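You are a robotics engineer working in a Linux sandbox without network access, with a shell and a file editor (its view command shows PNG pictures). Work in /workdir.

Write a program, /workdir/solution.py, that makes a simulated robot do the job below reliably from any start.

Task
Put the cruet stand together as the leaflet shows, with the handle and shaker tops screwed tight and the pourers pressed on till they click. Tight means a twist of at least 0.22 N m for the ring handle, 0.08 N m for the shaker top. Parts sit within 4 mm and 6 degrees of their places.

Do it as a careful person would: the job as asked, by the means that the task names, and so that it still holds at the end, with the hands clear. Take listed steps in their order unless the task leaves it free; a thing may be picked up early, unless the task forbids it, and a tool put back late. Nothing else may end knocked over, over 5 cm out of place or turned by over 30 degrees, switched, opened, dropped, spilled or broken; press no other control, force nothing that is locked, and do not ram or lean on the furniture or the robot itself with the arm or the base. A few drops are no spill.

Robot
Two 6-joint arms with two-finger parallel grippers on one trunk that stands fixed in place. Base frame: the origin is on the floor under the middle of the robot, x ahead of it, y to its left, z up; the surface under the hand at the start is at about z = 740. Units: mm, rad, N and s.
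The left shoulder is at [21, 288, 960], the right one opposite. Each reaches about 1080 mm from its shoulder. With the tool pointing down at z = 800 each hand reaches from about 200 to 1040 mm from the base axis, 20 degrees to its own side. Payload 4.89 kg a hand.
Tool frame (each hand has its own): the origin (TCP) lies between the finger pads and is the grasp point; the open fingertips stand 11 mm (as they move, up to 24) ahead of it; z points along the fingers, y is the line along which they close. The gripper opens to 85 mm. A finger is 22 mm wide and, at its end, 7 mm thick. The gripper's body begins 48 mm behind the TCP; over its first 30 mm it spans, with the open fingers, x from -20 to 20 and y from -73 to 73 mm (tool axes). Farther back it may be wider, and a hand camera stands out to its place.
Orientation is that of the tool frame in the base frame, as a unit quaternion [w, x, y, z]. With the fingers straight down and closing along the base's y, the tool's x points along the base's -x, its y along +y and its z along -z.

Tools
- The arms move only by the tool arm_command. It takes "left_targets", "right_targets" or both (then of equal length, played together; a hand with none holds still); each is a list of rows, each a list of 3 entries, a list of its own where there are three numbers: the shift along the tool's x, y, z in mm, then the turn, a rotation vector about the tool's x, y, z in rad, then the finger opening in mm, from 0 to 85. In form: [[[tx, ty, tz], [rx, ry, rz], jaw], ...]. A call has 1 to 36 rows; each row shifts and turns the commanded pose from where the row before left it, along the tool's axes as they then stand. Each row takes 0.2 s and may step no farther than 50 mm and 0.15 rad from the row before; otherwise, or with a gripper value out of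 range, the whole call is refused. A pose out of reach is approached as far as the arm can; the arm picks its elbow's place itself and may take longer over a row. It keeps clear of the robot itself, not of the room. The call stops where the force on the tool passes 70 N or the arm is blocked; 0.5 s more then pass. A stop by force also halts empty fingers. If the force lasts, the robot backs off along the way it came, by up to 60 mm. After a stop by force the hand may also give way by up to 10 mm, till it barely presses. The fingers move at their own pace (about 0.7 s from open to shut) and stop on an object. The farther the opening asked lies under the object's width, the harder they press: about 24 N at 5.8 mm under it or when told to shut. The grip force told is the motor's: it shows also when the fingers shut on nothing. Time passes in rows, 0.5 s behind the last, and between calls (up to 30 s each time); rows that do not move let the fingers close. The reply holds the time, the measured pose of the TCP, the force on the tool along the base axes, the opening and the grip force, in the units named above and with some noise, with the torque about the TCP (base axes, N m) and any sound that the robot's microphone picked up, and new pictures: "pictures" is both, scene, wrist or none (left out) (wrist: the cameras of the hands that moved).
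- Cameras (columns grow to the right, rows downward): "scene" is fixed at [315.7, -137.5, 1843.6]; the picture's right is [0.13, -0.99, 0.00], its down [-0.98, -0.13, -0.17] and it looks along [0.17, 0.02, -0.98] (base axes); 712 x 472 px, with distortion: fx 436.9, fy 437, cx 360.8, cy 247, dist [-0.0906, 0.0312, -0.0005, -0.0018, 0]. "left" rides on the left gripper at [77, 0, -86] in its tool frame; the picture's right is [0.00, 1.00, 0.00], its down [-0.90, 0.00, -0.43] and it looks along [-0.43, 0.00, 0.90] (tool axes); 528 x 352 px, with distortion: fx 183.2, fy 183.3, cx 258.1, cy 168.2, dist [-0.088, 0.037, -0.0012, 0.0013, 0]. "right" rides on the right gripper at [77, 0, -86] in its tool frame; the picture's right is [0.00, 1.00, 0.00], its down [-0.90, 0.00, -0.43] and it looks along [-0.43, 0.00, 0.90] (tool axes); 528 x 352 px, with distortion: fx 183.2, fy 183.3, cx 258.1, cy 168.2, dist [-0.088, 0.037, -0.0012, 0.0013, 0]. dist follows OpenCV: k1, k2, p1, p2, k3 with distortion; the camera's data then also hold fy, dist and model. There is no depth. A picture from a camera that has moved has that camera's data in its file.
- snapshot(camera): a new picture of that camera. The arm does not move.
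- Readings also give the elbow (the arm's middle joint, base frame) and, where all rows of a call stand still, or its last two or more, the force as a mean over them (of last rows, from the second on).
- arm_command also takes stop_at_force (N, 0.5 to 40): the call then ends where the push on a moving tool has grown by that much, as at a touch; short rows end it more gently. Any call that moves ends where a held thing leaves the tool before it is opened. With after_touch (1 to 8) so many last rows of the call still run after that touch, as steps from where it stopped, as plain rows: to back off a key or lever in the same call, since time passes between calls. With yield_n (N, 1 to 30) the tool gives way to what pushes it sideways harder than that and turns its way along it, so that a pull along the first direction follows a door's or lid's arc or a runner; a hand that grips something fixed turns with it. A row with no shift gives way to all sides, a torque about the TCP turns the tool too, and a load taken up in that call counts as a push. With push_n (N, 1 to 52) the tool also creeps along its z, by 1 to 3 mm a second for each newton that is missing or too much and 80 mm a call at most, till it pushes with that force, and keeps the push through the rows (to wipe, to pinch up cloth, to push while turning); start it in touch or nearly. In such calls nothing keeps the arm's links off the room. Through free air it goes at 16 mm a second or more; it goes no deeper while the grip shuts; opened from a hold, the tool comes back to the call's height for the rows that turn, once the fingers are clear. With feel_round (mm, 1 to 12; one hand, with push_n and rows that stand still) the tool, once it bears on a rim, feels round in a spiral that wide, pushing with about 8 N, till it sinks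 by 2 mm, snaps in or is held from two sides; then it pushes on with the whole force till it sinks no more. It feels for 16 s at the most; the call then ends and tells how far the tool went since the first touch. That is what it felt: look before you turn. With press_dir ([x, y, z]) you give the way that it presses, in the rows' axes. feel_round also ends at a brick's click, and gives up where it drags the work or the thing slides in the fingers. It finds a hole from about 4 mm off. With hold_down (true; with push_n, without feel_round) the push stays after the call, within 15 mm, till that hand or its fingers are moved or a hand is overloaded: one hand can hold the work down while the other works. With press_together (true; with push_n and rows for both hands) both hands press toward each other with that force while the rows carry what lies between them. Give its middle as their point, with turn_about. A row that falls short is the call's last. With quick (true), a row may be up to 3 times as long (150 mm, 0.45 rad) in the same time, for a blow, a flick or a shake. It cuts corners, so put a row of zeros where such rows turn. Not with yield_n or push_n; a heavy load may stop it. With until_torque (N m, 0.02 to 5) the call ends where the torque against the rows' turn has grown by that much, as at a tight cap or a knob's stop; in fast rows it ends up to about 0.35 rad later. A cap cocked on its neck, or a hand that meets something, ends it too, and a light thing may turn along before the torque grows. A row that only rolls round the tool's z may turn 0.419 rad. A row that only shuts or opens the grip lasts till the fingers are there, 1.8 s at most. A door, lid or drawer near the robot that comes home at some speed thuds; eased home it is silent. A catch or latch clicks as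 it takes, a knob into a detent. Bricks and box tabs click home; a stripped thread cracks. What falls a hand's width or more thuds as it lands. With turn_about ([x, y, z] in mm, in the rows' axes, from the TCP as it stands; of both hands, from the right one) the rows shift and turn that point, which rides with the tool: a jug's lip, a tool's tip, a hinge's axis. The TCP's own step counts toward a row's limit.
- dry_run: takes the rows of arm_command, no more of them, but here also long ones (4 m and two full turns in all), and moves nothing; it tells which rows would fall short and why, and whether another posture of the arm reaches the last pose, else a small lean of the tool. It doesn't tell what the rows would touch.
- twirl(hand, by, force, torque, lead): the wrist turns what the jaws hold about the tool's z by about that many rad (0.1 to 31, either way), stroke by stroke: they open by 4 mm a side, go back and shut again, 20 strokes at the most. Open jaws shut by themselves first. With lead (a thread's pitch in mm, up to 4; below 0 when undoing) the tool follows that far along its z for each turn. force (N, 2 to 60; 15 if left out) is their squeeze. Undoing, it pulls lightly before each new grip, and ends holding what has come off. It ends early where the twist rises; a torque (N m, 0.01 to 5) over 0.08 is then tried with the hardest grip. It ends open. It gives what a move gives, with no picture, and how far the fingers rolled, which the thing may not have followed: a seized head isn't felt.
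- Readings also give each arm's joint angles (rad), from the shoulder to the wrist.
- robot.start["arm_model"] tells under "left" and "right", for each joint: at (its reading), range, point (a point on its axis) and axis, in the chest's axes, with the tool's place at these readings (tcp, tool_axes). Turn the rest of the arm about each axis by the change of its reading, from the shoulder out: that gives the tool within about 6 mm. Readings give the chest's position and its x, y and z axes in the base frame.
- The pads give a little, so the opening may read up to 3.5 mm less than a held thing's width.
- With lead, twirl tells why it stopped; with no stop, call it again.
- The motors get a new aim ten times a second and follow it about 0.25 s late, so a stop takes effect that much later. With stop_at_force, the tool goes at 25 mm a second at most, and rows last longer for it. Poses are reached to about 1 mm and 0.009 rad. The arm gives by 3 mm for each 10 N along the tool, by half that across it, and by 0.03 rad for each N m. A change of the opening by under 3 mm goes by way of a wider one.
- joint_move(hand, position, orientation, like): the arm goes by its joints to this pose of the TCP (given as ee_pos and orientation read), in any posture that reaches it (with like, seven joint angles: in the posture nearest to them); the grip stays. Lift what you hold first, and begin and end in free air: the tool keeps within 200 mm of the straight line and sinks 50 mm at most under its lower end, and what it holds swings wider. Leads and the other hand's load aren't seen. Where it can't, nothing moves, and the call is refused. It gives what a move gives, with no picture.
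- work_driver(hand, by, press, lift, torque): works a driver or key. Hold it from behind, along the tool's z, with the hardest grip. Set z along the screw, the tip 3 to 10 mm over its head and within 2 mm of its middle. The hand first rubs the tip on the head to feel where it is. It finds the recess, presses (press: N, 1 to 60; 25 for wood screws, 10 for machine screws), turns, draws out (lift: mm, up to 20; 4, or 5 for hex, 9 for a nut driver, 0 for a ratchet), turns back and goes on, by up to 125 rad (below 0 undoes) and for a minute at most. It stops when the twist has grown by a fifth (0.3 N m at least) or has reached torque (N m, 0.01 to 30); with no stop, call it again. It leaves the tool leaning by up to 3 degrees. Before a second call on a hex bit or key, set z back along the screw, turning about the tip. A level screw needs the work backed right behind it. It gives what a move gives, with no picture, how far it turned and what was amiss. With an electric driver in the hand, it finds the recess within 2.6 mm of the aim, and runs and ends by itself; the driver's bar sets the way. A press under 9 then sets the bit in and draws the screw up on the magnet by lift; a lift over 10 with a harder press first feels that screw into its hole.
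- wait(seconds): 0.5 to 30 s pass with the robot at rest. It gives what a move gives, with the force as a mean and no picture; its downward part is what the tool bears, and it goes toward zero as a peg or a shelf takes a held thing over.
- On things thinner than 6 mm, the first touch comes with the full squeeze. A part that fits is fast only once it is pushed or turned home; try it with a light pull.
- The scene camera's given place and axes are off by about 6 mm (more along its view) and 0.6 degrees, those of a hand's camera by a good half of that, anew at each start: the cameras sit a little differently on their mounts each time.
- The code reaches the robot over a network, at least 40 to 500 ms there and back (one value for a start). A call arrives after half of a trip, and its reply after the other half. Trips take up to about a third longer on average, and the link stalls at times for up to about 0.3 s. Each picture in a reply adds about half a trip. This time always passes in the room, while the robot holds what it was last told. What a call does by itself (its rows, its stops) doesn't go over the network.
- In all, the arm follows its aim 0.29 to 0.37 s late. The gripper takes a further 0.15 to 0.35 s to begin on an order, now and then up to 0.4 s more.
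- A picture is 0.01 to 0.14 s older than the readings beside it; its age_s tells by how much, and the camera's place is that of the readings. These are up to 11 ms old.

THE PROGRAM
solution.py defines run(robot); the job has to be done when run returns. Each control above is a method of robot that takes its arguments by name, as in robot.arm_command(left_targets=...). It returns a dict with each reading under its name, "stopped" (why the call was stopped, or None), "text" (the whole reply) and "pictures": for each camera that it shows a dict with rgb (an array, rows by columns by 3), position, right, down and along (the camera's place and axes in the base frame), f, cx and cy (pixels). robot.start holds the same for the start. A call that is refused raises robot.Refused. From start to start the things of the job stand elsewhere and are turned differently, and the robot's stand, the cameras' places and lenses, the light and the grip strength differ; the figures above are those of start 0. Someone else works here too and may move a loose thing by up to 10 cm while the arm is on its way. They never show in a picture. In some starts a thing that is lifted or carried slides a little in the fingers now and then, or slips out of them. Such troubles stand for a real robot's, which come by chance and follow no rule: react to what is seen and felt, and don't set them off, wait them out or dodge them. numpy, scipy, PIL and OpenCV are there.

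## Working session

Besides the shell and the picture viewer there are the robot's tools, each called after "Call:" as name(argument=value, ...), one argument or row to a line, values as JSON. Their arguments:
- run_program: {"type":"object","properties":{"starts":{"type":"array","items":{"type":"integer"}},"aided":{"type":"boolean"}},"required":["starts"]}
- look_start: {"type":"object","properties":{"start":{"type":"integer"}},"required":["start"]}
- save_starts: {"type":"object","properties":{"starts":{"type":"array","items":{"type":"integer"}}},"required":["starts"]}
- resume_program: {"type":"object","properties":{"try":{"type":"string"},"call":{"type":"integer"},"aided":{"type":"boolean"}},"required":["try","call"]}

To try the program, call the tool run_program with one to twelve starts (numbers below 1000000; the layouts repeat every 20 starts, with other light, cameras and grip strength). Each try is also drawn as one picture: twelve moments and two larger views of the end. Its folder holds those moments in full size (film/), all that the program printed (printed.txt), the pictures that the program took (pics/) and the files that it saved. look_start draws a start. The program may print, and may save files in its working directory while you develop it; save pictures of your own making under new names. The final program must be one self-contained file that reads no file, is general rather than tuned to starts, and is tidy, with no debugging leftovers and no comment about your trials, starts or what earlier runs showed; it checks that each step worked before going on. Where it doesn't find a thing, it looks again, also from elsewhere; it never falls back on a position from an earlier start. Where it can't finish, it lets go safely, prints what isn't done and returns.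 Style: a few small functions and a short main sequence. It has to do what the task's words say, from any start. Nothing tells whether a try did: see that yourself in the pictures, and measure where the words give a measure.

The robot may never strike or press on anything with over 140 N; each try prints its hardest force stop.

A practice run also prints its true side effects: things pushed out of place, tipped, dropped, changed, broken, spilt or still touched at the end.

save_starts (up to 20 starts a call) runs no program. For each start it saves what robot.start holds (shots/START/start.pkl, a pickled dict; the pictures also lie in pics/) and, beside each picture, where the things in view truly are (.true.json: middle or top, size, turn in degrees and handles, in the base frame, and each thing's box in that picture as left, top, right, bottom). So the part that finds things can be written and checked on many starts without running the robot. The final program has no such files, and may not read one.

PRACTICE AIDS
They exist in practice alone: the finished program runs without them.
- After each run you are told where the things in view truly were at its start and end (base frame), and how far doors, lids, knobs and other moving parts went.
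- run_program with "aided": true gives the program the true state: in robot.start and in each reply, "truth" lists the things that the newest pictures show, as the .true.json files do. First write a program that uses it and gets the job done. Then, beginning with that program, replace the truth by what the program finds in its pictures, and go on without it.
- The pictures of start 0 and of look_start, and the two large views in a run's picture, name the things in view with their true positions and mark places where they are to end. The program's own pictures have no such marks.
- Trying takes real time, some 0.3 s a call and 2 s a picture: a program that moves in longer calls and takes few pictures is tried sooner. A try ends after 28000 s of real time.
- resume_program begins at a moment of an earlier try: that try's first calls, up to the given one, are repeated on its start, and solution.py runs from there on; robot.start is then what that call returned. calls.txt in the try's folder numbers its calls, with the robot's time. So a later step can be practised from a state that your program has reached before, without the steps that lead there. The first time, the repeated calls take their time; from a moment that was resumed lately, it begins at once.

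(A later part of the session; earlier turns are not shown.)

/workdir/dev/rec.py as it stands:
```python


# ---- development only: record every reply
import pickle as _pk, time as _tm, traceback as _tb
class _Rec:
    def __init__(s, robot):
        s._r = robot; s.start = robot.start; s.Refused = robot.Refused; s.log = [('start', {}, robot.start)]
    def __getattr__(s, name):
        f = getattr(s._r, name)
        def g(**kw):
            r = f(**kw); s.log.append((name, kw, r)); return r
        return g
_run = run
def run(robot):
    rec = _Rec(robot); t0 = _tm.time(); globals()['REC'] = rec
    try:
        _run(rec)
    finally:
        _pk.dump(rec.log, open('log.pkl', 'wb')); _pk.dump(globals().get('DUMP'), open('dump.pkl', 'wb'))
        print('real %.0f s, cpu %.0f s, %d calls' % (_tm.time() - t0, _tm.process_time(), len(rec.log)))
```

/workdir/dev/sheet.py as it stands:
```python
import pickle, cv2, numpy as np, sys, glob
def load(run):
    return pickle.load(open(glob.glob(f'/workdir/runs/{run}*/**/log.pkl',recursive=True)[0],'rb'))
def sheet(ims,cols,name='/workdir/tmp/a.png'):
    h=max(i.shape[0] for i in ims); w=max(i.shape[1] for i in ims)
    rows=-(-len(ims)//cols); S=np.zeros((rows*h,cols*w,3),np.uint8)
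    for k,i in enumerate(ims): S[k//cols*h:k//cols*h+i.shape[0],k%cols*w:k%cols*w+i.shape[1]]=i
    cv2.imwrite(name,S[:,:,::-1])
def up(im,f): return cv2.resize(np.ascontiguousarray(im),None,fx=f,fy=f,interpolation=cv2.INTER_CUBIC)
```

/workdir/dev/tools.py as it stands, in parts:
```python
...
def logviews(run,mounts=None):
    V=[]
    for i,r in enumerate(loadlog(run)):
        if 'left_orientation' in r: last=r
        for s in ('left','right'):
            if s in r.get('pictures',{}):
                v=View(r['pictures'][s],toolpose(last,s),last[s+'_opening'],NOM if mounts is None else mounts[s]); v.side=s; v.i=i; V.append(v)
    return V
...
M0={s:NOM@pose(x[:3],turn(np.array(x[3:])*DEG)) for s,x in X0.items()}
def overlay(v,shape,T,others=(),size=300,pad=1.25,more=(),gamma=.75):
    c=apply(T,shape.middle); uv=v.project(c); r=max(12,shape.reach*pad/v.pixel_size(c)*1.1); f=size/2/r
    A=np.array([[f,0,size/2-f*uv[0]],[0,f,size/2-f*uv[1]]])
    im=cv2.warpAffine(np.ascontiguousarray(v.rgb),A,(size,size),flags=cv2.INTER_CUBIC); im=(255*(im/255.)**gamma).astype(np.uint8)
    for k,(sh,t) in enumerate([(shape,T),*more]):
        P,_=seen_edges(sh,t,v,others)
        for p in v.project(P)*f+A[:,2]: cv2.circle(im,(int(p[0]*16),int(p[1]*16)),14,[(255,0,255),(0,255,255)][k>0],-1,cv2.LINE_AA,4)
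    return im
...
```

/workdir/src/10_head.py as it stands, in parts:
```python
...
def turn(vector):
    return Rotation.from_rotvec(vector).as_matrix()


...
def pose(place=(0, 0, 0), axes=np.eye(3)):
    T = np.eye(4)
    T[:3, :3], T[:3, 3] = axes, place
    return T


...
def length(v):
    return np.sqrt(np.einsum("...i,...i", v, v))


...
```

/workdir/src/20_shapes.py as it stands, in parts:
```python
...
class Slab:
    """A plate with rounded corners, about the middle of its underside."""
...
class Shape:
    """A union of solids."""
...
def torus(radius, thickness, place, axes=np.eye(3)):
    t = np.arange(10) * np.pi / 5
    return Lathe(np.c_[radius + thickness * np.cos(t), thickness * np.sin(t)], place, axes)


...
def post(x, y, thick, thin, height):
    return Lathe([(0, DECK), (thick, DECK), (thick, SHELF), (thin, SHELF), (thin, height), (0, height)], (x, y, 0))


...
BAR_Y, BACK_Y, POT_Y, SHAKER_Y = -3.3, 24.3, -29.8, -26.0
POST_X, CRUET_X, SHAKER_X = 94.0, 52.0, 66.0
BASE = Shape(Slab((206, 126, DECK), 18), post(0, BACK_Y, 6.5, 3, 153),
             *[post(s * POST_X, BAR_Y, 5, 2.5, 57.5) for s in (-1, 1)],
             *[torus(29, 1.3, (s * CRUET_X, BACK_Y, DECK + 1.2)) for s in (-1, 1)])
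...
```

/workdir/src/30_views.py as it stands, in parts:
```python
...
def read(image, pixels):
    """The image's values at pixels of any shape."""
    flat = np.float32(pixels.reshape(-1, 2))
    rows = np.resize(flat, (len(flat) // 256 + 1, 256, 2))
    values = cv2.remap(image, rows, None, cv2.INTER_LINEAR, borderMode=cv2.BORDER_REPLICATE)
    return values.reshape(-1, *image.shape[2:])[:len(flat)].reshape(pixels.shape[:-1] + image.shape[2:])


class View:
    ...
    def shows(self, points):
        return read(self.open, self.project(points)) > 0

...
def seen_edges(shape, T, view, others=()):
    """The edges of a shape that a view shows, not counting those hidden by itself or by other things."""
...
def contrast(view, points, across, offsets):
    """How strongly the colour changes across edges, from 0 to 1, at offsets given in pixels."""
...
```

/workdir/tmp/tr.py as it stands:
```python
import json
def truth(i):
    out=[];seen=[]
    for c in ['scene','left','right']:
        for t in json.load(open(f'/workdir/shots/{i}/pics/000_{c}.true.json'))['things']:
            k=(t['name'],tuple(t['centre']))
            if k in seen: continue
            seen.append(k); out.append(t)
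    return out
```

View /workdir/tmp/a.png

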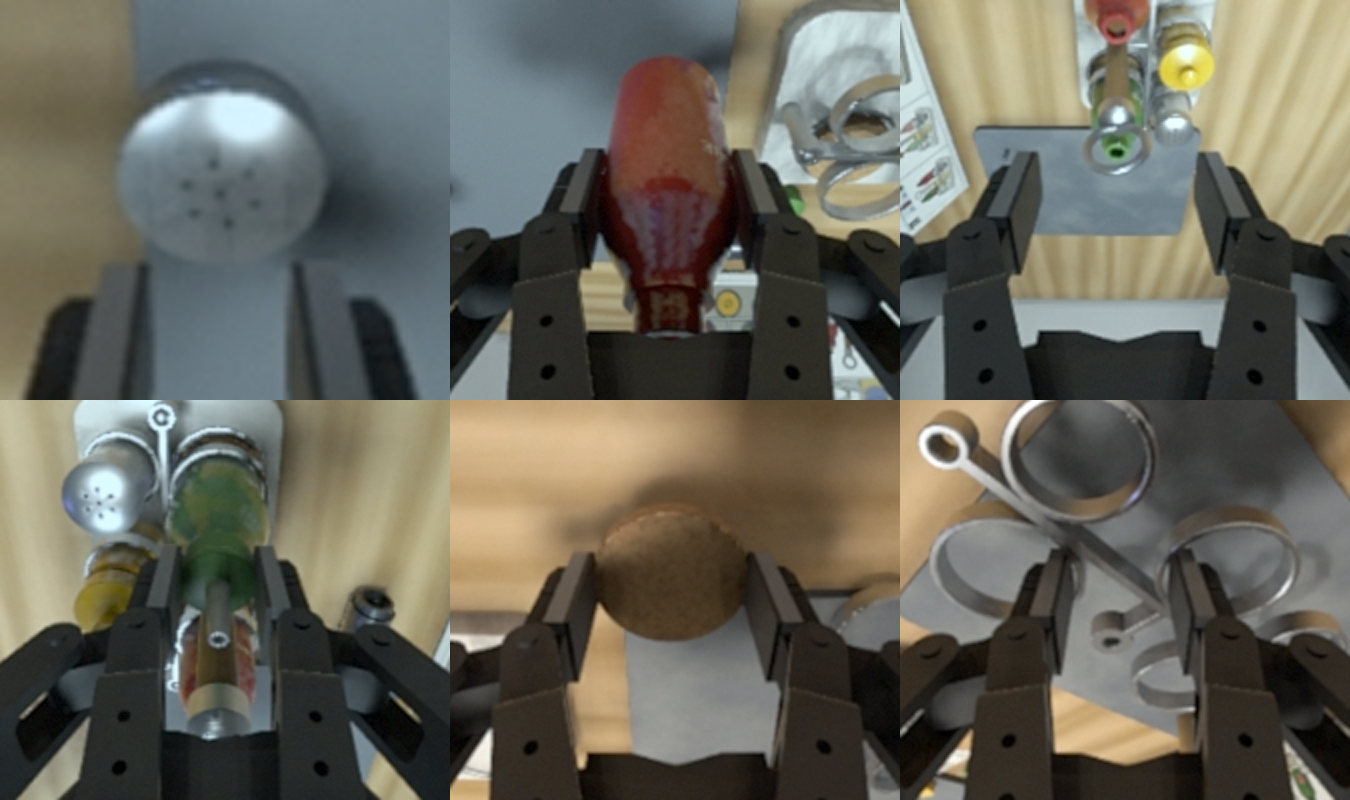

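```bash
cd /workdir; cat > tmp/t4.py <<'E'
exec(open('/workdir/dev/tools.py').read())
V=logviews('003_start0',M0)
B0=pose([609.3,-6.3,740],turn(-Z*np.pi/2)); c=B0[:3,3]+[0,0,30]
vs=sorted([v for v in V if v.shows(c[None])[0] and length(v.eye-c)<330],key=lambda v:length(v.eye-c))
print([(v.i,v.side) for v in vs])
def sc(sh,T,vs,others=()):
    s=[]
    for v in vs:
        p,a=seen_edges(sh,T,v,others); s.append(contrast(v,p,a,np.array([0.]))[:,0])
    return np.concatenate(s).mean()
for lo in (0,1,2,3): print('lo',lo,[round(sc(Shape(Slab((206,126,hi-lo),18,(0,0,lo))),B0,vs),3) for hi in (17,18,19,20,21)])
for r in (14,16,18,20,22): print('r',r,round(sc(Shape(Slab((206,126,18),r,(0,0,2))),B0,vs),3))
for w in (204,205,206,207): print('w',w,[round(sc(Shape(Slab((w,d,18),18,(0,0,2))),B0,vs),3) for d in (124,125,126,127)])
for R in (28,28.5,29,29.5,30): print('R',R,[round(sc(Shape(*[torus(R,t,(s*CRUET_X,BACK_Y,z)) for s in (-1,1)]),B0,vs),3) for z,t in ((20,1.3),(20.6,1.3),(21.2,1.3),(22,1.3),(21,1),(21.5,1.6))])
for h in (56,57,58,59,60,61): print('pin',h,[round(sc(Shape(*[post(s*x,BAR_Y,5,2.5,h) for s in (-1,1)]),B0,vs),3) for x in (93.5,94,94.5)])
for y in (-4,-3.5,-3,-2.5): print('pin y',y,round(sc(Shape(*[post(s*94,y,5,2.5,58) for s in (-1,1)]),B0,vs),3))
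for y in (23.5,24,24.5,25): print('rod y',y,[round(sc(Shape(post(0,y,6.5,r,153)),B0,vs),3) for r in (2.5,3,3.5)])
sheet([overlay(v,BASE,B0,size=450,pad=.9) for v in vs[:6]],3)
E
python3 tmp/t4.py
```

```text
[(12, 'left'), (13, 'left'), (11, 'left'), (9, 'left'), (8, 'left'), (35, 'right'), (36, 'right'), (38, 'right'), (37, 'right'), (15, 'left'), (10, 'left'), (28, 'right'), (2, 'left'), (25, 'right'), (14, 'left'), (24, 'right'), (19, 'right')]
lo 0 [np.float64(0.695), np.float64(0.728), np.float64(0.734), np.float64(0.714), np.float64(0.669)]
lo 1 [np.float64(0.678), np.float64(0.711), np.float64(0.717), np.float64(0.697), np.float64(0.652)]
lo 2 [np.float64(0.671), np.float64(0.704), np.float64(0.71), np.float64(0.69), np.float64(0.645)]
lo 3 [np.float64(0.668), np.float64(0.701), np.float64(0.707), np.float64(0.687), np.float64(0.642)]
r 14 0.678
r 16 0.684
r 18 0.69
r 20 0.695
r 22 0.694
w 204 [np.float64(0.686), np.float64(0.69), np.float64(0.689), np.float64(0.682)]
w 205 [np.float64(0.69), np.float64(0.693), np.float64(0.69), np.float64(0.683)]
w 206 [np.float64(0.691), np.float64(0.694), np.float64(0.69), np.float64(0.682)]
w 207 [np.float64(0.688), np.float64(0.69), np.float64(0.686), np.float64(0.679)]
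R 28 [np.float64(0.621), np.float64(0.64), np.float64(0.649), np.float64(0.628), np.float64(0.618), np.float64(0.655)]
R 28.5 [np.float64(0.639), np.float64(0.668), np.float64(0.666), np.float64(0.63), np.float64(0.643), np.float64(0.673)]
R 29 [np.float64(0.648), np.float64(0.674), np.float64(0.669), np.float64(0.629), np.float64(0.642), np.float64(0.675)]
R 29.5 [np.float64(0.634), np.float64(0.654), np.float64(0.652), np.float64(0.624), np.float64(0.636), np.float64(0.657)]
R 30 [np.float64(0.611), np.float64(0.63), np.float64(0.635), np.float64(0.613), np.float64(0.623), np.float64(0.633)]
pin 56 [np.float64(0.633), np.float64(0.64), np.float64(0.639)]
pin 57 [np.float64(0.63), np.float64(0.637), np.float64(0.637)]
pin 58 [np.float64(0.622), np.float64(0.631), np.float64(0.631)]
pin 59 [np.float64(0.614), np.float64(0.62), np.float64(0.62)]
pin 60 [np.float64(0.6), np.float64(0.606), np.float64(0.605)]
pin 61 [np.float64(0.59), np.float64(0.596), np.float64(0.595)]
pin y -4 0.652
pin y -3.5 0.638
pin y -3 0.619
pin y -2.5 0.593
rod y 23.5 [np.float64(0.645), np.float64(0.642), np.float64(0.628)]
rod y 24 [np.float64(0.655), np.float64(0.655), np.float64(0.635)]
rod y 24.5 [np.float64(0.658), np.float64(0.657), np.float64(0.637)]
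rod y 25 [np.float64(0.647), np.float64(0.647), np.float64(0.627)]
```

View /workdir/tmp/a.png

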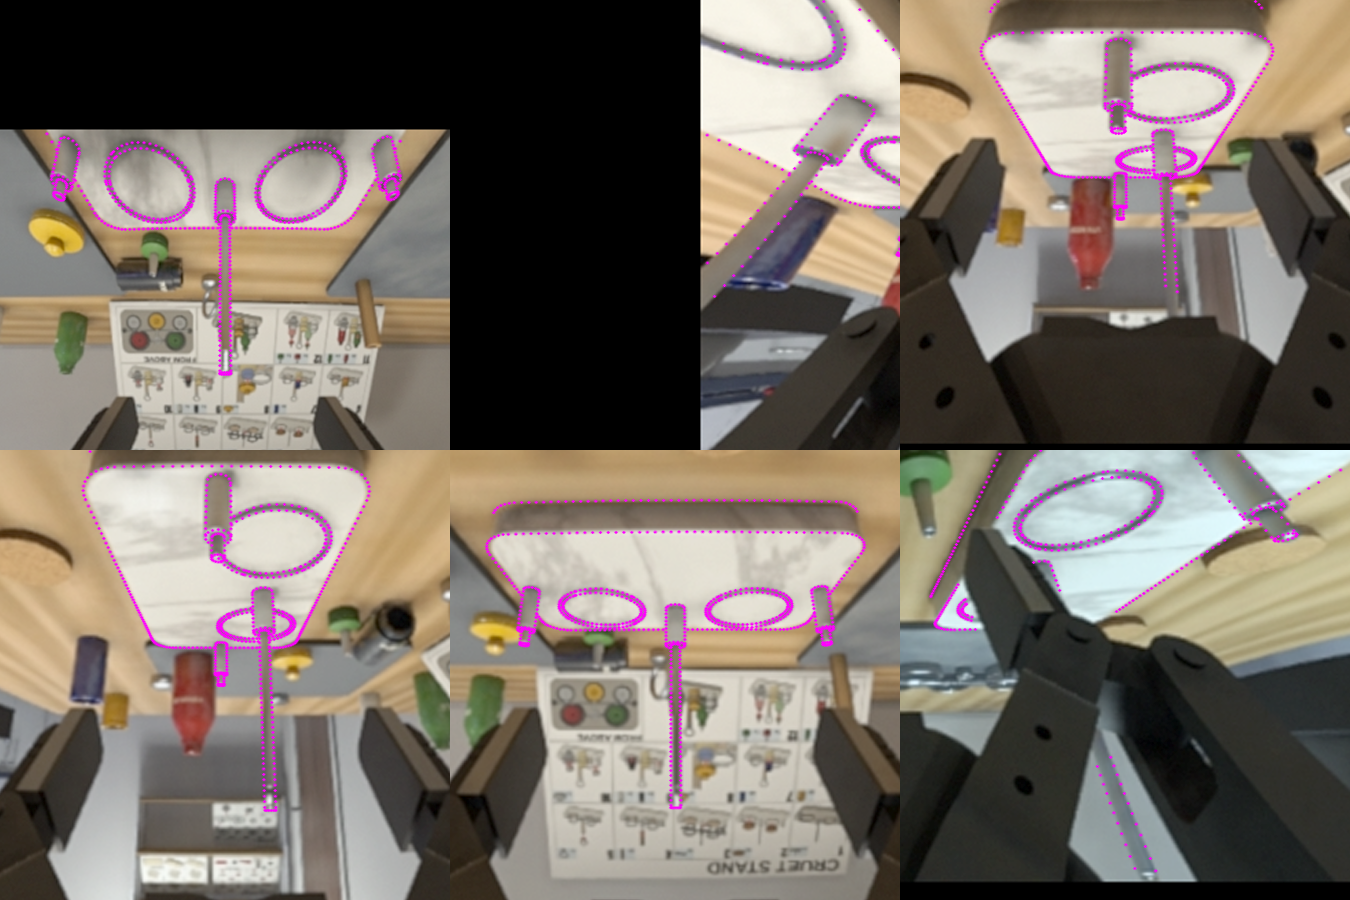

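```bash
cd /workdir; ls; ls runs; wc -l src/*.py dev/*.py; cat mk.sh; cat src/10_head.py src/20_shapes.py src/25_arm.py
```

```text
__pycache__
dev
mk.sh
pics
runs
shots
solution.py
src
start0
tmp
002_start0
003_start0
004_start0
004_start14
004_start18
004_start2
004_start3
004_start9
005_start0
006_start0
007_start0
008_start0
009_start0
010_start0
011_start0
012_start0
013_start0
014_start0
015_start0
016_start0
017_start0
   79 src/10_head.py
  209 src/20_shapes.py
   18 src/25_arm.py
  121 src/30_views.py
   80 src/40_calib.py
   22 src/50_plan.py
   50 dev/cal0.py
   24 dev/ex1.py
   10 dev/ex10.py
   19 dev/ex11.py
   13 dev/ex12.py
   37 dev/ex2.py
   10 dev/ex3.py
   25 dev/ex4.py
   13 dev/ex5.py
   33 dev/ex6.py
   16 dev/ex7.py
   29 dev/ex8.py
   12 dev/ex9.py
   42 dev/exlib.py
   26 dev/geo.py
   62 dev/hand0.py
   20 dev/rec.py
    9 dev/sheet.py
   35 dev/tools.py
 1014 total
#!/bin/bash
# mk.sh file...: solution.py from the sources plus dev files
cat src/*.py "$@" dev/rec.py > solution.py; python3 -m py_compile solution.py
"""Puts the cruet stand together as its leaflet shows.

The hand cameras are calibrated on the leaflet, the parts are found by fitting their outlines to several
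pictures, and each part is then picked, checked in the hand, lowered by feel, fastened and checked in its place.
Lengths are in mm, angles in rad, forces in N; a pose is a 4 x 4 matrix.
"""
from dataclasses import dataclass
from functools import lru_cache
from itertools import combinations, product

import cv2
import numpy as np
from scipy.optimize import least_squares
from scipy.spatial.transform import Rotation

TABLE = 740.0
MAT = 9.0
X, Y, Z = np.eye(3)
DEG = np.pi / 180


class Trouble(Exception):
    """A step did not go as planned."""


# ---------------------------------------------------------------------------------------------- poses

def turn(vector):
    return Rotation.from_rotvec(vector).as_matrix()


def turn_vector(axes):
    return Rotation.from_matrix(axes).as_rotvec()


def pose(place=(0, 0, 0), axes=np.eye(3)):
    T = np.eye(4)
    T[:3, :3], T[:3, 3] = axes, place
    return T


def spin(angle):
    return pose(axes=turn(Z * angle))


def shifted(T, by):
    return pose(T[:3, 3] + by, T[:3, :3])


def apply(T, points):
    return points @ T[:3, :3].T + T[:3, 3]


def inverse(T):
    return pose(-T[:3, 3] @ T[:3, :3], T[:3, :3].T)


def length(v):
    return np.sqrt(np.einsum("...i,...i", v, v))


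def unit(v):
    return v / np.maximum(length(v), 1e-9)[..., None]


def wrap(angle):
    return (angle + np.pi) % (2 * np.pi) - np.pi


def swing(a, b):
    """The turn vector of the least turn that takes direction a to direction b."""
    across = np.cross(a, b)
    return unit(across) * np.arctan2(length(across), a @ b)


def lean_of(T):
    return length(swing(Z, T[:3, 2]))


# --------------------------------------------------------------------------------------------- shapes

class Lathe:
    """A solid of revolution, given by its section as (radius, height) corners, counter-clockwise."""
    CELL = 0.25

    def __init__(self, section, place=(0, 0, 0), axes=np.eye(3)):
        self.T = pose(place, axes)
        a = np.array(section, float)
        side = np.roll(a, -1, 0) - a
        normal = unit(side[:, ::-1] * [1, -1])
        real = a[:, 0] + a[:, 0] + side[:, 0] > 0
        self.low, self.high = np.array([0, a[:, 1].min() - 8]), a.max(0) + 8
        cells = np.stack(np.meshgrid(*map(np.arange, self.low, self.high + 1, [self.CELL] * 2), indexing="ij"), -1)
        to = cells[:, :, None] - a[real]
        along = np.clip((to * side[real]).sum(-1) / length(side[real]) ** 2, 0, 1)
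        inside = cv2.fillPoly(np.zeros(cells.shape[:2], np.uint8),
                              [np.int32((a - self.low)[:, ::-1] / self.CELL)], 1)
        self.field = length(to - along[..., None] * side[real]).min(-1) * (1 - 2.0 * inside)
        self.flanks = np.array([[*(a[i] + side[i] * (k + 0.5) / n), *normal[i]] for i in np.flatnonzero(real)
                                for n in [int(length(side[i]) / 3) + 1] for k in range(n) if abs(normal[i, 0]) > 0.05])
        corners = []
        for (r, z), before, after in zip(a, np.roll(normal, 1, 0), normal):
            t = np.linspace(0, 2 * np.pi, max(14, int(r * 1.8)), endpoint=False) + z
            out = np.c_[np.cos(t), np.sin(t), 0 * t]
            if r > 0:
                corners.append([out * r + Z * z, np.cross(Z, out)] + [out * n[0] + Z * n[1] for n in (before, after)])
        self.corners = [np.concatenate(c) for c in zip(*corners)]

    def distance(self, points):
        flat = np.stack([np.hypot(points[..., 0], points[..., 1]), points[..., 2]], -1)
        near = np.clip(flat, self.low, self.high)
        cell = np.rint((near - self.low) / self.CELL).astype(int)
        beyond = length(flat - near)
        return np.hypot(self.field[cell[..., 0], cell[..., 1]] - 8 * (beyond > 0), beyond + 8) * (beyond > 0) \
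            + self.field[cell[..., 0], cell[..., 1]] * (beyond == 0)

    def grazing(self, eye):
        """Points where the eye's rays graze the flanks, and the normals there."""
        r, z, nr, nz = self.flanks.T
        cosine = (r - nz * (eye[2] - z) / nr) / max(np.hypot(*eye[:2]), 1e-6)
        r, z, nr, nz, cosine = (np.tile(v[abs(cosine) < 0.98], 2) for v in (r, z, nr, nz, cosine))
        t = np.arctan2(eye[1], eye[0]) + np.arccos(cosine) * np.repeat([1, -1], len(r) // 2)
        return np.c_[r * np.cos(t), r * np.sin(t), z], np.c_[nr * np.cos(t), nr * np.sin(t), nz]


class Slab:
    """A plate with rounded corners, about the middle of its underside."""

    def __init__(self, size, rounding=0.5, place=(0, 0, 0), axes=np.eye(3)):
        self.T = pose(place, axes)
        self.core, self.rounding, self.height = np.array(size[:2]) / 2 - rounding, rounding, size[2]
        rim, out = [], []
        for quarter in range(4):
            t = (quarter + np.linspace(0, 1, int(rounding / 2) + 2)) * np.pi / 2
            a, b = (self.core * np.sign([np.cos(u), np.sin(u)]) for u in t.mean() + [0, np.pi / 2])
            n = int(length(b - a) / 4) + 2
            normals = np.c_[np.cos(t), np.sin(t)][list(range(1, len(t) - 1)) + [-1] * n]
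            rim += list(np.vstack([np.tile(a, (len(t) - 2, 1)), np.linspace(a, b, n)]) + rounding * normals)
            out += list(normals)
        rim, out = np.pad(rim, ((0, 0), (0, 1))), np.pad(out, ((0, 0), (0, 1)))
        up = np.tile(Z, (len(rim), 1))
        self.corners = [np.vstack(pair) for pair in
                        ((rim, rim + Z * self.height), [np.cross(Z, out)] * 2, (-up, out), (out, up))]

    def distance(self, points):
        q = abs(points[..., :2]) - self.core
        side = length(np.maximum(q, 0)) + np.minimum(np.maximum(q[..., 0], q[..., 1]), 0) - self.rounding
        face = abs(points[..., 2] - self.height / 2) - self.height / 2
        return np.hypot(np.maximum(side, 0), np.maximum(face, 0)) + np.minimum(np.maximum(side, face), 0)

    def grazing(self, eye):
        return np.zeros((0, 3)), np.zeros((0, 3))


class Shape:
    """A union of solids."""

    def __init__(self, *solids):
        self.solids = solids
        self.points = np.vstack([apply(s.T, s.corners[0]) for s in solids])
        self.middle = (self.points.min(0) + self.points.max(0)) / 2
        self.reach = length(self.points - self.middle).max()
        self.height = self.points[:, 2].max()

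    def distance(self, points):
        return np.min([s.distance(apply(inverse(s.T), points)) for s in self.solids], 0)

    def edges(self, eye):
        """Points on the edges that face the eye, and the outward direction across each edge as it is seen."""
        points, normals = [], []
        for solid in self.solids:
            local = apply(inverse(solid.T), eye)
            p, tangent, before, after = solid.corners
            facing = np.array([((local - p) * n).sum(1) > 0 for n in (before, after)])
            sharp = (before * after).sum(1) < 0.7
            convex = (np.cross(before, after) * tangent).sum(1) < 0
            keep = np.where(facing[0] == facing[1], facing[0] & sharp, convex)
            across = unit(np.cross(tangent, local - p))
            across *= np.where((across * (before + after)).sum(1) < 0, -1, 1)[:, None]
            graze, normal = solid.grazing(local)
            points.append(apply(solid.T, np.vstack([p[keep], graze])))
            normals.append(np.vstack([across[keep], normal]) @ solid.T[:3, :3].T)
        return np.vstack(points), np.vstack(normals)


def tube(inner, outer, low, high, x=0.0, y=0.0):
    return Lathe([(inner, low), (outer, low), (outer, high), (inner, high)], (x, y, 0))


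def torus(radius, thickness, place, axes=np.eye(3)):
    t = np.arange(10) * np.pi / 5
    return Lathe(np.c_[radius + thickness * np.cos(t), thickness * np.sin(t)], place, axes)


def cup(inner, outer, height):
    return Lathe([(0, 0), (outer, 0), (outer, height), (inner, height), (inner, 4), (0, 4)])


def post(x, y, thick, thin, height):
    return Lathe([(0, DECK), (thick, DECK), (thick, SHELF), (thin, SHELF), (thin, height), (0, height)], (x, y, 0))


# The stand, in the frame of its base: x along it, y toward the back, z up from the table.
DECK, SHELF = 20.0, 48.0
BAR_Y, BACK_Y, POT_Y, SHAKER_Y = -3.3, 24.3, -29.8, -26.0
POST_X, CRUET_X, SHAKER_X = 94.0, 52.0, 66.0

BASE = Shape(Slab((206, 126, DECK), 18), post(0, BACK_Y, 6.5, 3, 153),
             *[post(s * POST_X, BAR_Y, 5, 2.5, 57.5) for s in (-1, 1)],
             *[torus(29, 1.3, (s * CRUET_X, BACK_Y, DECK + 1.2)) for s in (-1, 1)])
GALLERY = Shape(Slab((176, 4, 8), place=(0, BAR_Y, 0)), Slab((4, 19, 8), place=(0, BAR_Y + 11, 0)),
                tube(4.2, 8.5, 0, 10, 0, BACK_Y), tube(22.2, 25, 0, 8, 0, POT_Y),
                *[tube(*size, s * x, y) for s in (-1, 1) for size, x, y in (
                    ((3.7, 7, 0, 10), POST_X, BAR_Y), ((24.2, 27, 0, 8), CRUET_X, BACK_Y),
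                    ((18.2, 21, 0, 8), SHAKER_X, SHAKER_Y))])
COASTER = Shape(tube(0, 26.5, 0, 9))
STEM = Shape(tube(3.7, 9, 0, 85))
HANDLE = Shape(Lathe([(0, 0), (12, 0), (12, 11), (10, 15), (6, 18), (0, 19)]),
               torus(19, 3, (0, 0, 34), turn(X * np.pi / 2)))
POT = Shape(cup(17.5, 21, 54))
LINER = Shape(cup(13.5, 16.5, 64))
LID = Shape(Lathe([(0, 0), (21, 0), (21, 12), (14, 15), (5, 16.5), (7, 24.5), (4, 28), (0, 28)]))
SHAKER = Shape(Lathe([(0, 0), (17, 0), (17, 62), (14.2, 62), (14.2, 70), (11, 70), (11, 4), (0, 4)]))
TOP = Shape(Lathe([(0, 0), (17.5, 0), (17.5, 11), (13, 13.3), (7, 14.6), (0, 15)]))
CRUET = Shape(Lathe([(0, 0), (23, 0), (23, 60), (22.3, 65), (20.5, 70), (18, 75), (14.8, 80), (12, 85), (12, 90),
                     (9, 90), (9, 102), (6.5, 102), (6.5, 80), (0, 80)]))
POURER = Shape(Lathe([(0, 0), (13.5, 0), (13.5, 14), (4, 17), (2.5, 40), (0, 40)]))


@dataclass(eq=False)
class Thing:
    """Something in the room, with its pose once that is known."""
    name: str
    shape: Shape
    colour: str = None
    T: np.ndarray = None

    @property
    def middle(self):
        return apply(self.T, self.shape.middle)

    def distance(self, points):
        return self.shape.distance(apply(inverse(self.T), points))


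def clearance(things, points, limit=60.0):
    """How far each point is from the things, up to a limit."""
    free = np.full(points.shape[:-1], limit)
    for thing in things:
        near = length(points - thing.middle) < thing.shape.reach + limit
        if near.any():
            free[near] = np.minimum(free[near], thing.distance(points[near]))
    return free


# ---------------------------------------------------------------------------------- the hand and the arm

DOWN = np.diag([-1.0, 1.0, -1.0])


def tip_reach(opening):
    """How far the fingertips stand ahead of the tool's origin."""
    return np.interp(opening, [0, 18, 30, 44, 60, 85], [24.2, 24, 23.5, 22, 19, 11])


def beads(a, b, radius, widths=(0,)):
    """Rows of balls (x, y, z, radius) from a to b, side by side along x."""
    n = int(length(np.subtract(b, a)) / radius / 1.2) + 2
    return [[*(p + X * x), radius] for p in np.linspace(a, b, n) for x in widths]


@lru_cache(None)
def hand_balls(opening):
    """The gripper as balls in the tool frame, and the same for its camera and the box opposite that."""
    y, tip = opening / 2, tip_reach(opening)
    knee = (0, np.interp(opening, [0, 85], [55, 63]), np.interp(opening, [0, 85], [-64, -87]))
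    finger = np.array(
        beads((0, y + 3.5, tip - 3), (0, y + 3.5, tip - 36), 3.6, (-8, -2.7, 2.7, 8))
        + beads((0, y + 8, tip - 14), (0, y + 10, tip - 38), 4.5, (-3.5, 3.5))
        + beads((0, y + 7.5, tip - 45), (0, 13, -77), 6.5, (-13, 0, 13))
        + beads((0, y + 12, tip - 45), (0, y + 24, tip - 51), 7, (-7, 7))
        + beads((0, y + 24, tip - 51), knee, 7, (-7, 7)) + beads(knee, (0, 31, -83), 8, (-6, 6)))
    rim = [[28 * np.cos(t), 28 * np.sin(t), -110, 10.5] for t in np.arange(16) * np.pi / 8]
    palm = (beads((0, -14, -56), (0, 14, -56), 8, (-12, 0, 12)) + beads((0, -20, -72), (0, 20, -72), 14, (-7, 7))
            + beads((0, -26, -92), (0, 26, -92), 15, (-6, 6)) + rim + beads((0, 0, -135), (0, 0, -250), 40))
    box = beads((-43, -13, -88), (-43, 13, -88), 6.5, (-6.5, 6.5)) + beads((-43, -7, -104), (-43, 7, -104), 15)
    camera = [[83, 0, -100, 21]] + beads((68, 0, -108), (40, 0, -122), 8)
    return np.vstack([finger, finger * [1, -1, 1, 1], palm]), np.array(box + camera)
def arm_balls(T, sign):
    """The wrist and forearm as balls for a pose of the tool, or None where that arm does not reach it."""
    shoulder, wrist = np.array([60, sign * 420, 960]), apply(T, -242 * Z)
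    span = length((wrist - shoulder)[:2])
    heading = np.arctan2(*(wrist - shoulder)[1::-1]) + sign * np.arcsin(134 / max(span, 134))
    left = np.array([-np.sin(heading), np.cos(heading), 0])
    axis = unit(np.cross(T[:3, 2], left))
    end = wrist - 100 * axis + sign * 134 * left
    reach = length(end - shoulder)
    if span < 290 or not 190 < reach < 800 or axis @ T[:3, 0] > np.cos(0.3):
        return None
    along = (reach ** 2 + 425 ** 2 - 392 ** 2) / (2 * reach)
    way = unit(end - shoulder)
    elbow = shoulder + along * way + np.sqrt(425 ** 2 - along ** 2) * np.cross(way, left)
    joints = [wrist, wrist - 50 * axis, wrist - 100 * axis, wrist - 100 * axis + sign * 67 * left]
    return np.c_[np.vstack([joints, np.linspace(end, elbow, 7)]), np.full(11, 62)]
```

```bash
cd /workdir; cat src/30_views.py src/40_calib.py src/50_plan.py
```

```text
# ------------------------------------------------------------------------------------------- pictures

def read(image, pixels):
    """The image's values at pixels of any shape."""
    flat = np.float32(pixels.reshape(-1, 2))
    rows = np.resize(flat, (len(flat) // 256 + 1, 256, 2))
    values = cv2.remap(image, rows, None, cv2.INTER_LINEAR, borderMode=cv2.BORDER_REPLICATE)
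    return values.reshape(-1, *image.shape[2:])[:len(flat)].reshape(pixels.shape[:-1] + image.shape[2:])


class View:
    """A picture from a hand camera, with the pose of the tool at that time."""

    def __init__(self, picture, tool, opening, mount):
        self.picture, self.tool, self.opening = picture, tool, opening
        self.rgb, self.warp = picture["rgb"], np.array(picture["dist"], float)
        self.lens = np.array([[picture["f"], 0, picture["cx"]], [0, picture["fy"], picture["cy"]], [0, 0, 1]])
        self.lab = cv2.GaussianBlur(cv2.cvtColor(np.float32(self.rgb / 255), cv2.COLOR_RGB2Lab), (0, 0), 0.6)
        self.T = tool @ mount
        self.eye = self.T[:3, 3]
        self.open = self.mask(opening)

    def remounted(self, mount, tool=None):
        return View(self.picture, self.tool if tool is None else tool, self.opening, mount)

    def project(self, points):
        p = (points - self.eye) @ self.T[:3, :3]
        x, y = (np.clip(p[..., i] / np.maximum(p[..., 2], 1e-3), -2.5, 2.5) for i in (0, 1))
        k1, k2, p1, p2 = self.warp[:4]
        r = x * x + y * y
        grow = 1 + r * (k1 + k2 * r)
        flat = np.stack([x * grow + 2 * p1 * x * y + p2 * (r + 2 * x * x),
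                         y * grow + 2 * p2 * x * y + p1 * (r + 2 * y * y)], -1)
        return flat * self.lens.diagonal()[:2] + self.lens[:2, 2]

    def rays(self, pixels):
        """Directions in the camera's own axes."""
        flat = cv2.undistortPointsIter(np.float64(pixels).reshape(-1, 1, 2), self.lens, self.warp, None, None,
                                       (cv2.TERM_CRITERIA_COUNT, 12, 0))[:, 0]
        return unit(np.c_[flat, np.ones(len(flat))])

    def mask(self, opening):
        """One where the picture shows the room, zero on the gripper and along the border."""
        mask = np.pad(np.ones(np.subtract(self.rgb.shape[:2], 6), np.uint8), 3)
        balls = hand_balls(round(opening))[0]
        for middle, radius in zip(apply(self.tool, balls[:, :3]), balls[:, 3]):
            ray = unit(middle - self.eye)
            if ray @ self.T[:3, 2] > 0.2:
                side = unit(np.cross(ray, self.T[:3, 0]))
                t = np.arange(12)[:, None] * np.pi / 6
                rim = middle + (radius * 1.1 + 1) * (side * np.cos(t) + np.cross(ray, side) * np.sin(t))
                cv2.fillConvexPoly(mask, cv2.convexHull(np.int32(np.rint(self.project(rim)))), 0)
        return mask

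    def shows(self, points):
        return read(self.open, self.project(points)) > 0

    def pixel_size(self, points):
        return length(points - self.eye) / self.lens[0, 0]


SIGHT = np.r_[1.5:20:1.5, 20:60:2.5, 60:150:4]


def seen_edges(shape, T, view, others=()):
    """The edges of a shape that a view shows, not counting those hidden by itself or by other things."""
    eye = apply(inverse(T), view.eye)
    points, across = shape.edges(eye)
    lines = (points + 0.4 * across)[:, None] + unit(eye - points)[:, None] * SIGHT[SIGHT < 2 * shape.reach, None]
    free = shape.distance(lines).min(1) > -0.15
    points, across = apply(T, points[free]), across[free] @ T[:3, :3].T
    free = view.shows(points)
    points, across = points[free], across[free]
    lines = points[:, None] + unit(view.eye - points)[:, None] * SIGHT[:, None]
    free = clearance(others, lines, 1.0).min(1) > -0.15
    return points[free], across[free]


def contrast(view, points, across, offsets):
    """How strongly the colour changes across edges, from 0 to 1, at offsets given in pixels."""
    step = across * view.pixel_size(points)[:, None]
    middle = view.project(points)
    pixels = middle[:, None] + (view.project(points + step) - middle)[:, None] * offsets[:, None]
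    half = (view.project(points + step * 0.6) - middle)[:, None]
    a, b = read(view.lab, pixels - half), read(view.lab, pixels + half)
    change = length((a - b) * [1, 1.3, 1.3]) / (0.02 * (a[..., 0] + b[..., 0]) + 2)
    return change / (1 + change)


def motion_rows(points, across, middle):
    """How far each edge moves across itself for a small shift and turn about the middle."""
    return np.c_[across, np.cross(points - middle, across)]


def fit(shape, T, views, others=(), slack=(5, 5, 5, 0.1, 0.1, 0.1), reaches=(3, 2, 1.3, 1), axes=np.eye(3)):
    """Moves a pose till the shape's edges lie on those in the views; slack is how freely, along and about axes."""
    free = np.kron(np.eye(2), axes) * slack
    offsets, moved = np.arange(-7, 7.1, 0.5), np.zeros(6)
    for reach in reaches:
        middle, rows, strength = apply(T, shape.middle), [], []
        for view in views:
            points, across = seen_edges(shape, T, view, others)
            rows.append(motion_rows(points, across, middle) @ free / view.pixel_size(points)[:, None])
            strength.append(contrast(view, points, across, offsets))
        rows, strength = np.vstack(rows), np.vstack(strength)
        left, centre, right = strength[:, :-2], strength[:, 1:-1], strength[:, 2:]
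        peak = (centre >= left) & (centre > right)
        where = offsets[1:-1] + peak * 0.25 * (left - right) / np.minimum(left - 2 * centre + right, -1e-6)
        step = np.zeros(6)
        for _ in range(6):
            belief = peak * centre ** 2 * np.exp(-0.5 * ((where - (rows @ step)[:, None]) / reach) ** 2)
            weight = belief.sum(1) / (belief.sum(1) + 0.1)
            aim = (belief * where).sum(1) / (belief.sum(1) + 1e-9)
            pull = rows.T * weight * 0.3 / reach ** 2
            step = np.linalg.solve(pull @ rows + np.eye(6), pull @ aim - moved)
        moved += step
        change = free @ step
        T = pose(middle + change[:3], turn(change[3:])) @ pose(-middle) @ T
    return T


# ---------------------------------------------------------------------------- calibrating, and the room

def match_features(views):
    """For every feature that two views share: the views' numbers and the rays in the cameras' axes."""
    sift, found, pairs = cv2.SIFT_create(contrastThreshold=0.015, enable_precise_upscale=True), [], []
    for view in views:
        grey = cv2.cvtColor(view.rgb, cv2.COLOR_RGB2GRAY)
        keys = [k for k in sift.detect(grey, cv2.erode(view.open, np.ones((15, 15)))) if k.size < 7]
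        if len(keys) > 5:
            keys, looks = sift.compute(grey, keys)
            found.append((views.index(view), view.rays([k.pt for k in keys]), looks))
    for (a, rays_a, looks_a), (b, rays_b, looks_b) in combinations(found, 2):
        for best, second in cv2.BFMatcher().knnMatch(looks_a, looks_b, k=2):
            if best.distance < 0.72 * second.distance:
                pairs.append((a, b, rays_a[best.queryIdx], rays_b[best.trainIdx]))
    if len(pairs) < 100:
        raise Trouble("the pictures show too little to calibrate a camera")
    return [np.array(column) for column in zip(*pairs)]


PADS = Shape(*[Slab((22, 37.5, 7), 1, (0, y, -7.75), turn(X * np.pi / 2)) for y in (49.5, -42.5)])


def find_pads(views, mount):
    """Where the point between the open finger pads lies in the camera's frame."""
    views = [view.remounted(mount, np.eye(4)) for view in views]
    for view in views:
        view.open[:] = 0
        view.open[:int(view.project(np.array([11, 46, -20]))[1])] = 1
    T = fit(PADS, np.eye(4), views, slack=(5, 5, 5, 0, 0, 0), reaches=(3, 2, 1.3, 1, 0.7, 0.7))
    return apply(inverse(mount), T[:3, 3])


def calibrate(views, told):
    """The camera mount with which the rays of shared features meet, and the points where they meet."""
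    a, b, ray_a, ray_b = match_features(views)
    tools = np.array([view.tool for view in views])
    share = (np.bincount(a * len(views) + b)[a * len(views) + b] / 25 + 1) ** -0.5

    def mount(x):
        return told @ pose(x[:3], turn(x[3:] * DEG))

    def crossings(x):
        T = tools @ mount(x)
        u, v = (np.einsum("nij,nj->ni", T[k, :3, :3], ray) for k, ray in ((a, ray_a), (b, ray_b)))
        gap, normal = T[b, :3, 3] - T[a, :3, 3], np.cross(u, v)
        miss = (gap * normal).sum(1) / np.hypot(length(np.cross(gap, u)), length(np.cross(gap, v)))
        depth = (np.cross(gap, v) * normal).sum(1) / length(normal) ** 2
        return miss * views[0].lens[0, 0], T[a, :3, 3] + u * depth[:, None], length(normal)

    def errors(x, scale, pads):
        anchor = [] if pads is None else (apply(mount(x), pads) - PAD_BIAS) / 0.08
        return np.r_[np.arctan(crossings(x)[0] / scale) * share * scale / 0.2, x / np.repeat([4, 0.3], 3), anchor]

    x = np.zeros(6)
    for scale in (2, 0.7, 0.3):
        pads = find_pads(views, mount(x)) if scale < 0.5 and USE_PADS else None
        x = least_squares(errors, x, args=(scale, pads)).x
    miss, points, angle = crossings(x)
    return mount(x), points[(abs(miss) < 0.6) & (angle > 0.15)]


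def find_leaflet(points):
    """The leaflet is the steep plane on which most features lie; its stand is taken as part of it."""
    points = points[(points[:, 2] > TABLE + 25) & (points[:, 2] < TABLE + 300)]
    trios = points[np.random.default_rng(0).integers(len(points), size=(400, 3))]
    normals = unit(np.cross(trios[:, 1] - trios[:, 0], trios[:, 2] - trios[:, 0]))
    on = abs(points @ normals.T - (trios[:, 0] * normals).sum(1)) < 4
    points = points[on[:, np.argmax(on.sum(0) * (abs(normals[:, 2]) < 0.8) * length(normals))]]
    normal = np.linalg.svd(points - points.mean(0), full_matrices=False)[2][2]
    normal *= -np.sign(normal[0])
    along = unit(np.cross(Z, normal))
    up = np.cross(normal, along)
    low, high = np.percentile(points @ along, [0.5, 99.5])
    foot = points.mean(0) + along * ((low + high) / 2 - points.mean(0) @ along)
    foot += up * (TABLE - foot[2]) / up[2]
    shape = Shape(Slab((high - low + 60, 320, 120), 1, (0, 145, -118)))
    return Thing("leaflet", shape, T=pose(foot, np.c_[along, up, normal]))


# ---------------------------------------------------------------------------------------------- grips

@dataclass
class Grip:
    """A way to hold a part: the tool's pose in the part's frame, the width held and how much it is disliked."""
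    T: np.ndarray
    width: float
    cost: float


def grip_at(frame, width, tilt, depth):
    """Holds the frame's origin this deep behind the fingertips, tilted about the line of closing."""
    return frame @ pose(axes=turn(Y * tilt * DEG) @ DOWN) @ pose(Z * (depth - tip_reach(width)))


def gaps(T, opening, things, sweep=(0,), limit=25.0):
    """The least gap between the things and each ball of the hand, as that goes straight up from a pose."""
    balls = np.vstack(hand_balls(round(opening)))
    points = apply(T, balls[:, :3]) + np.multiply.outer(sweep, Z)[:, None]
    return np.minimum(limit, clearance(things, points, 40 + limit).min(0) - balls[:, 3])
```

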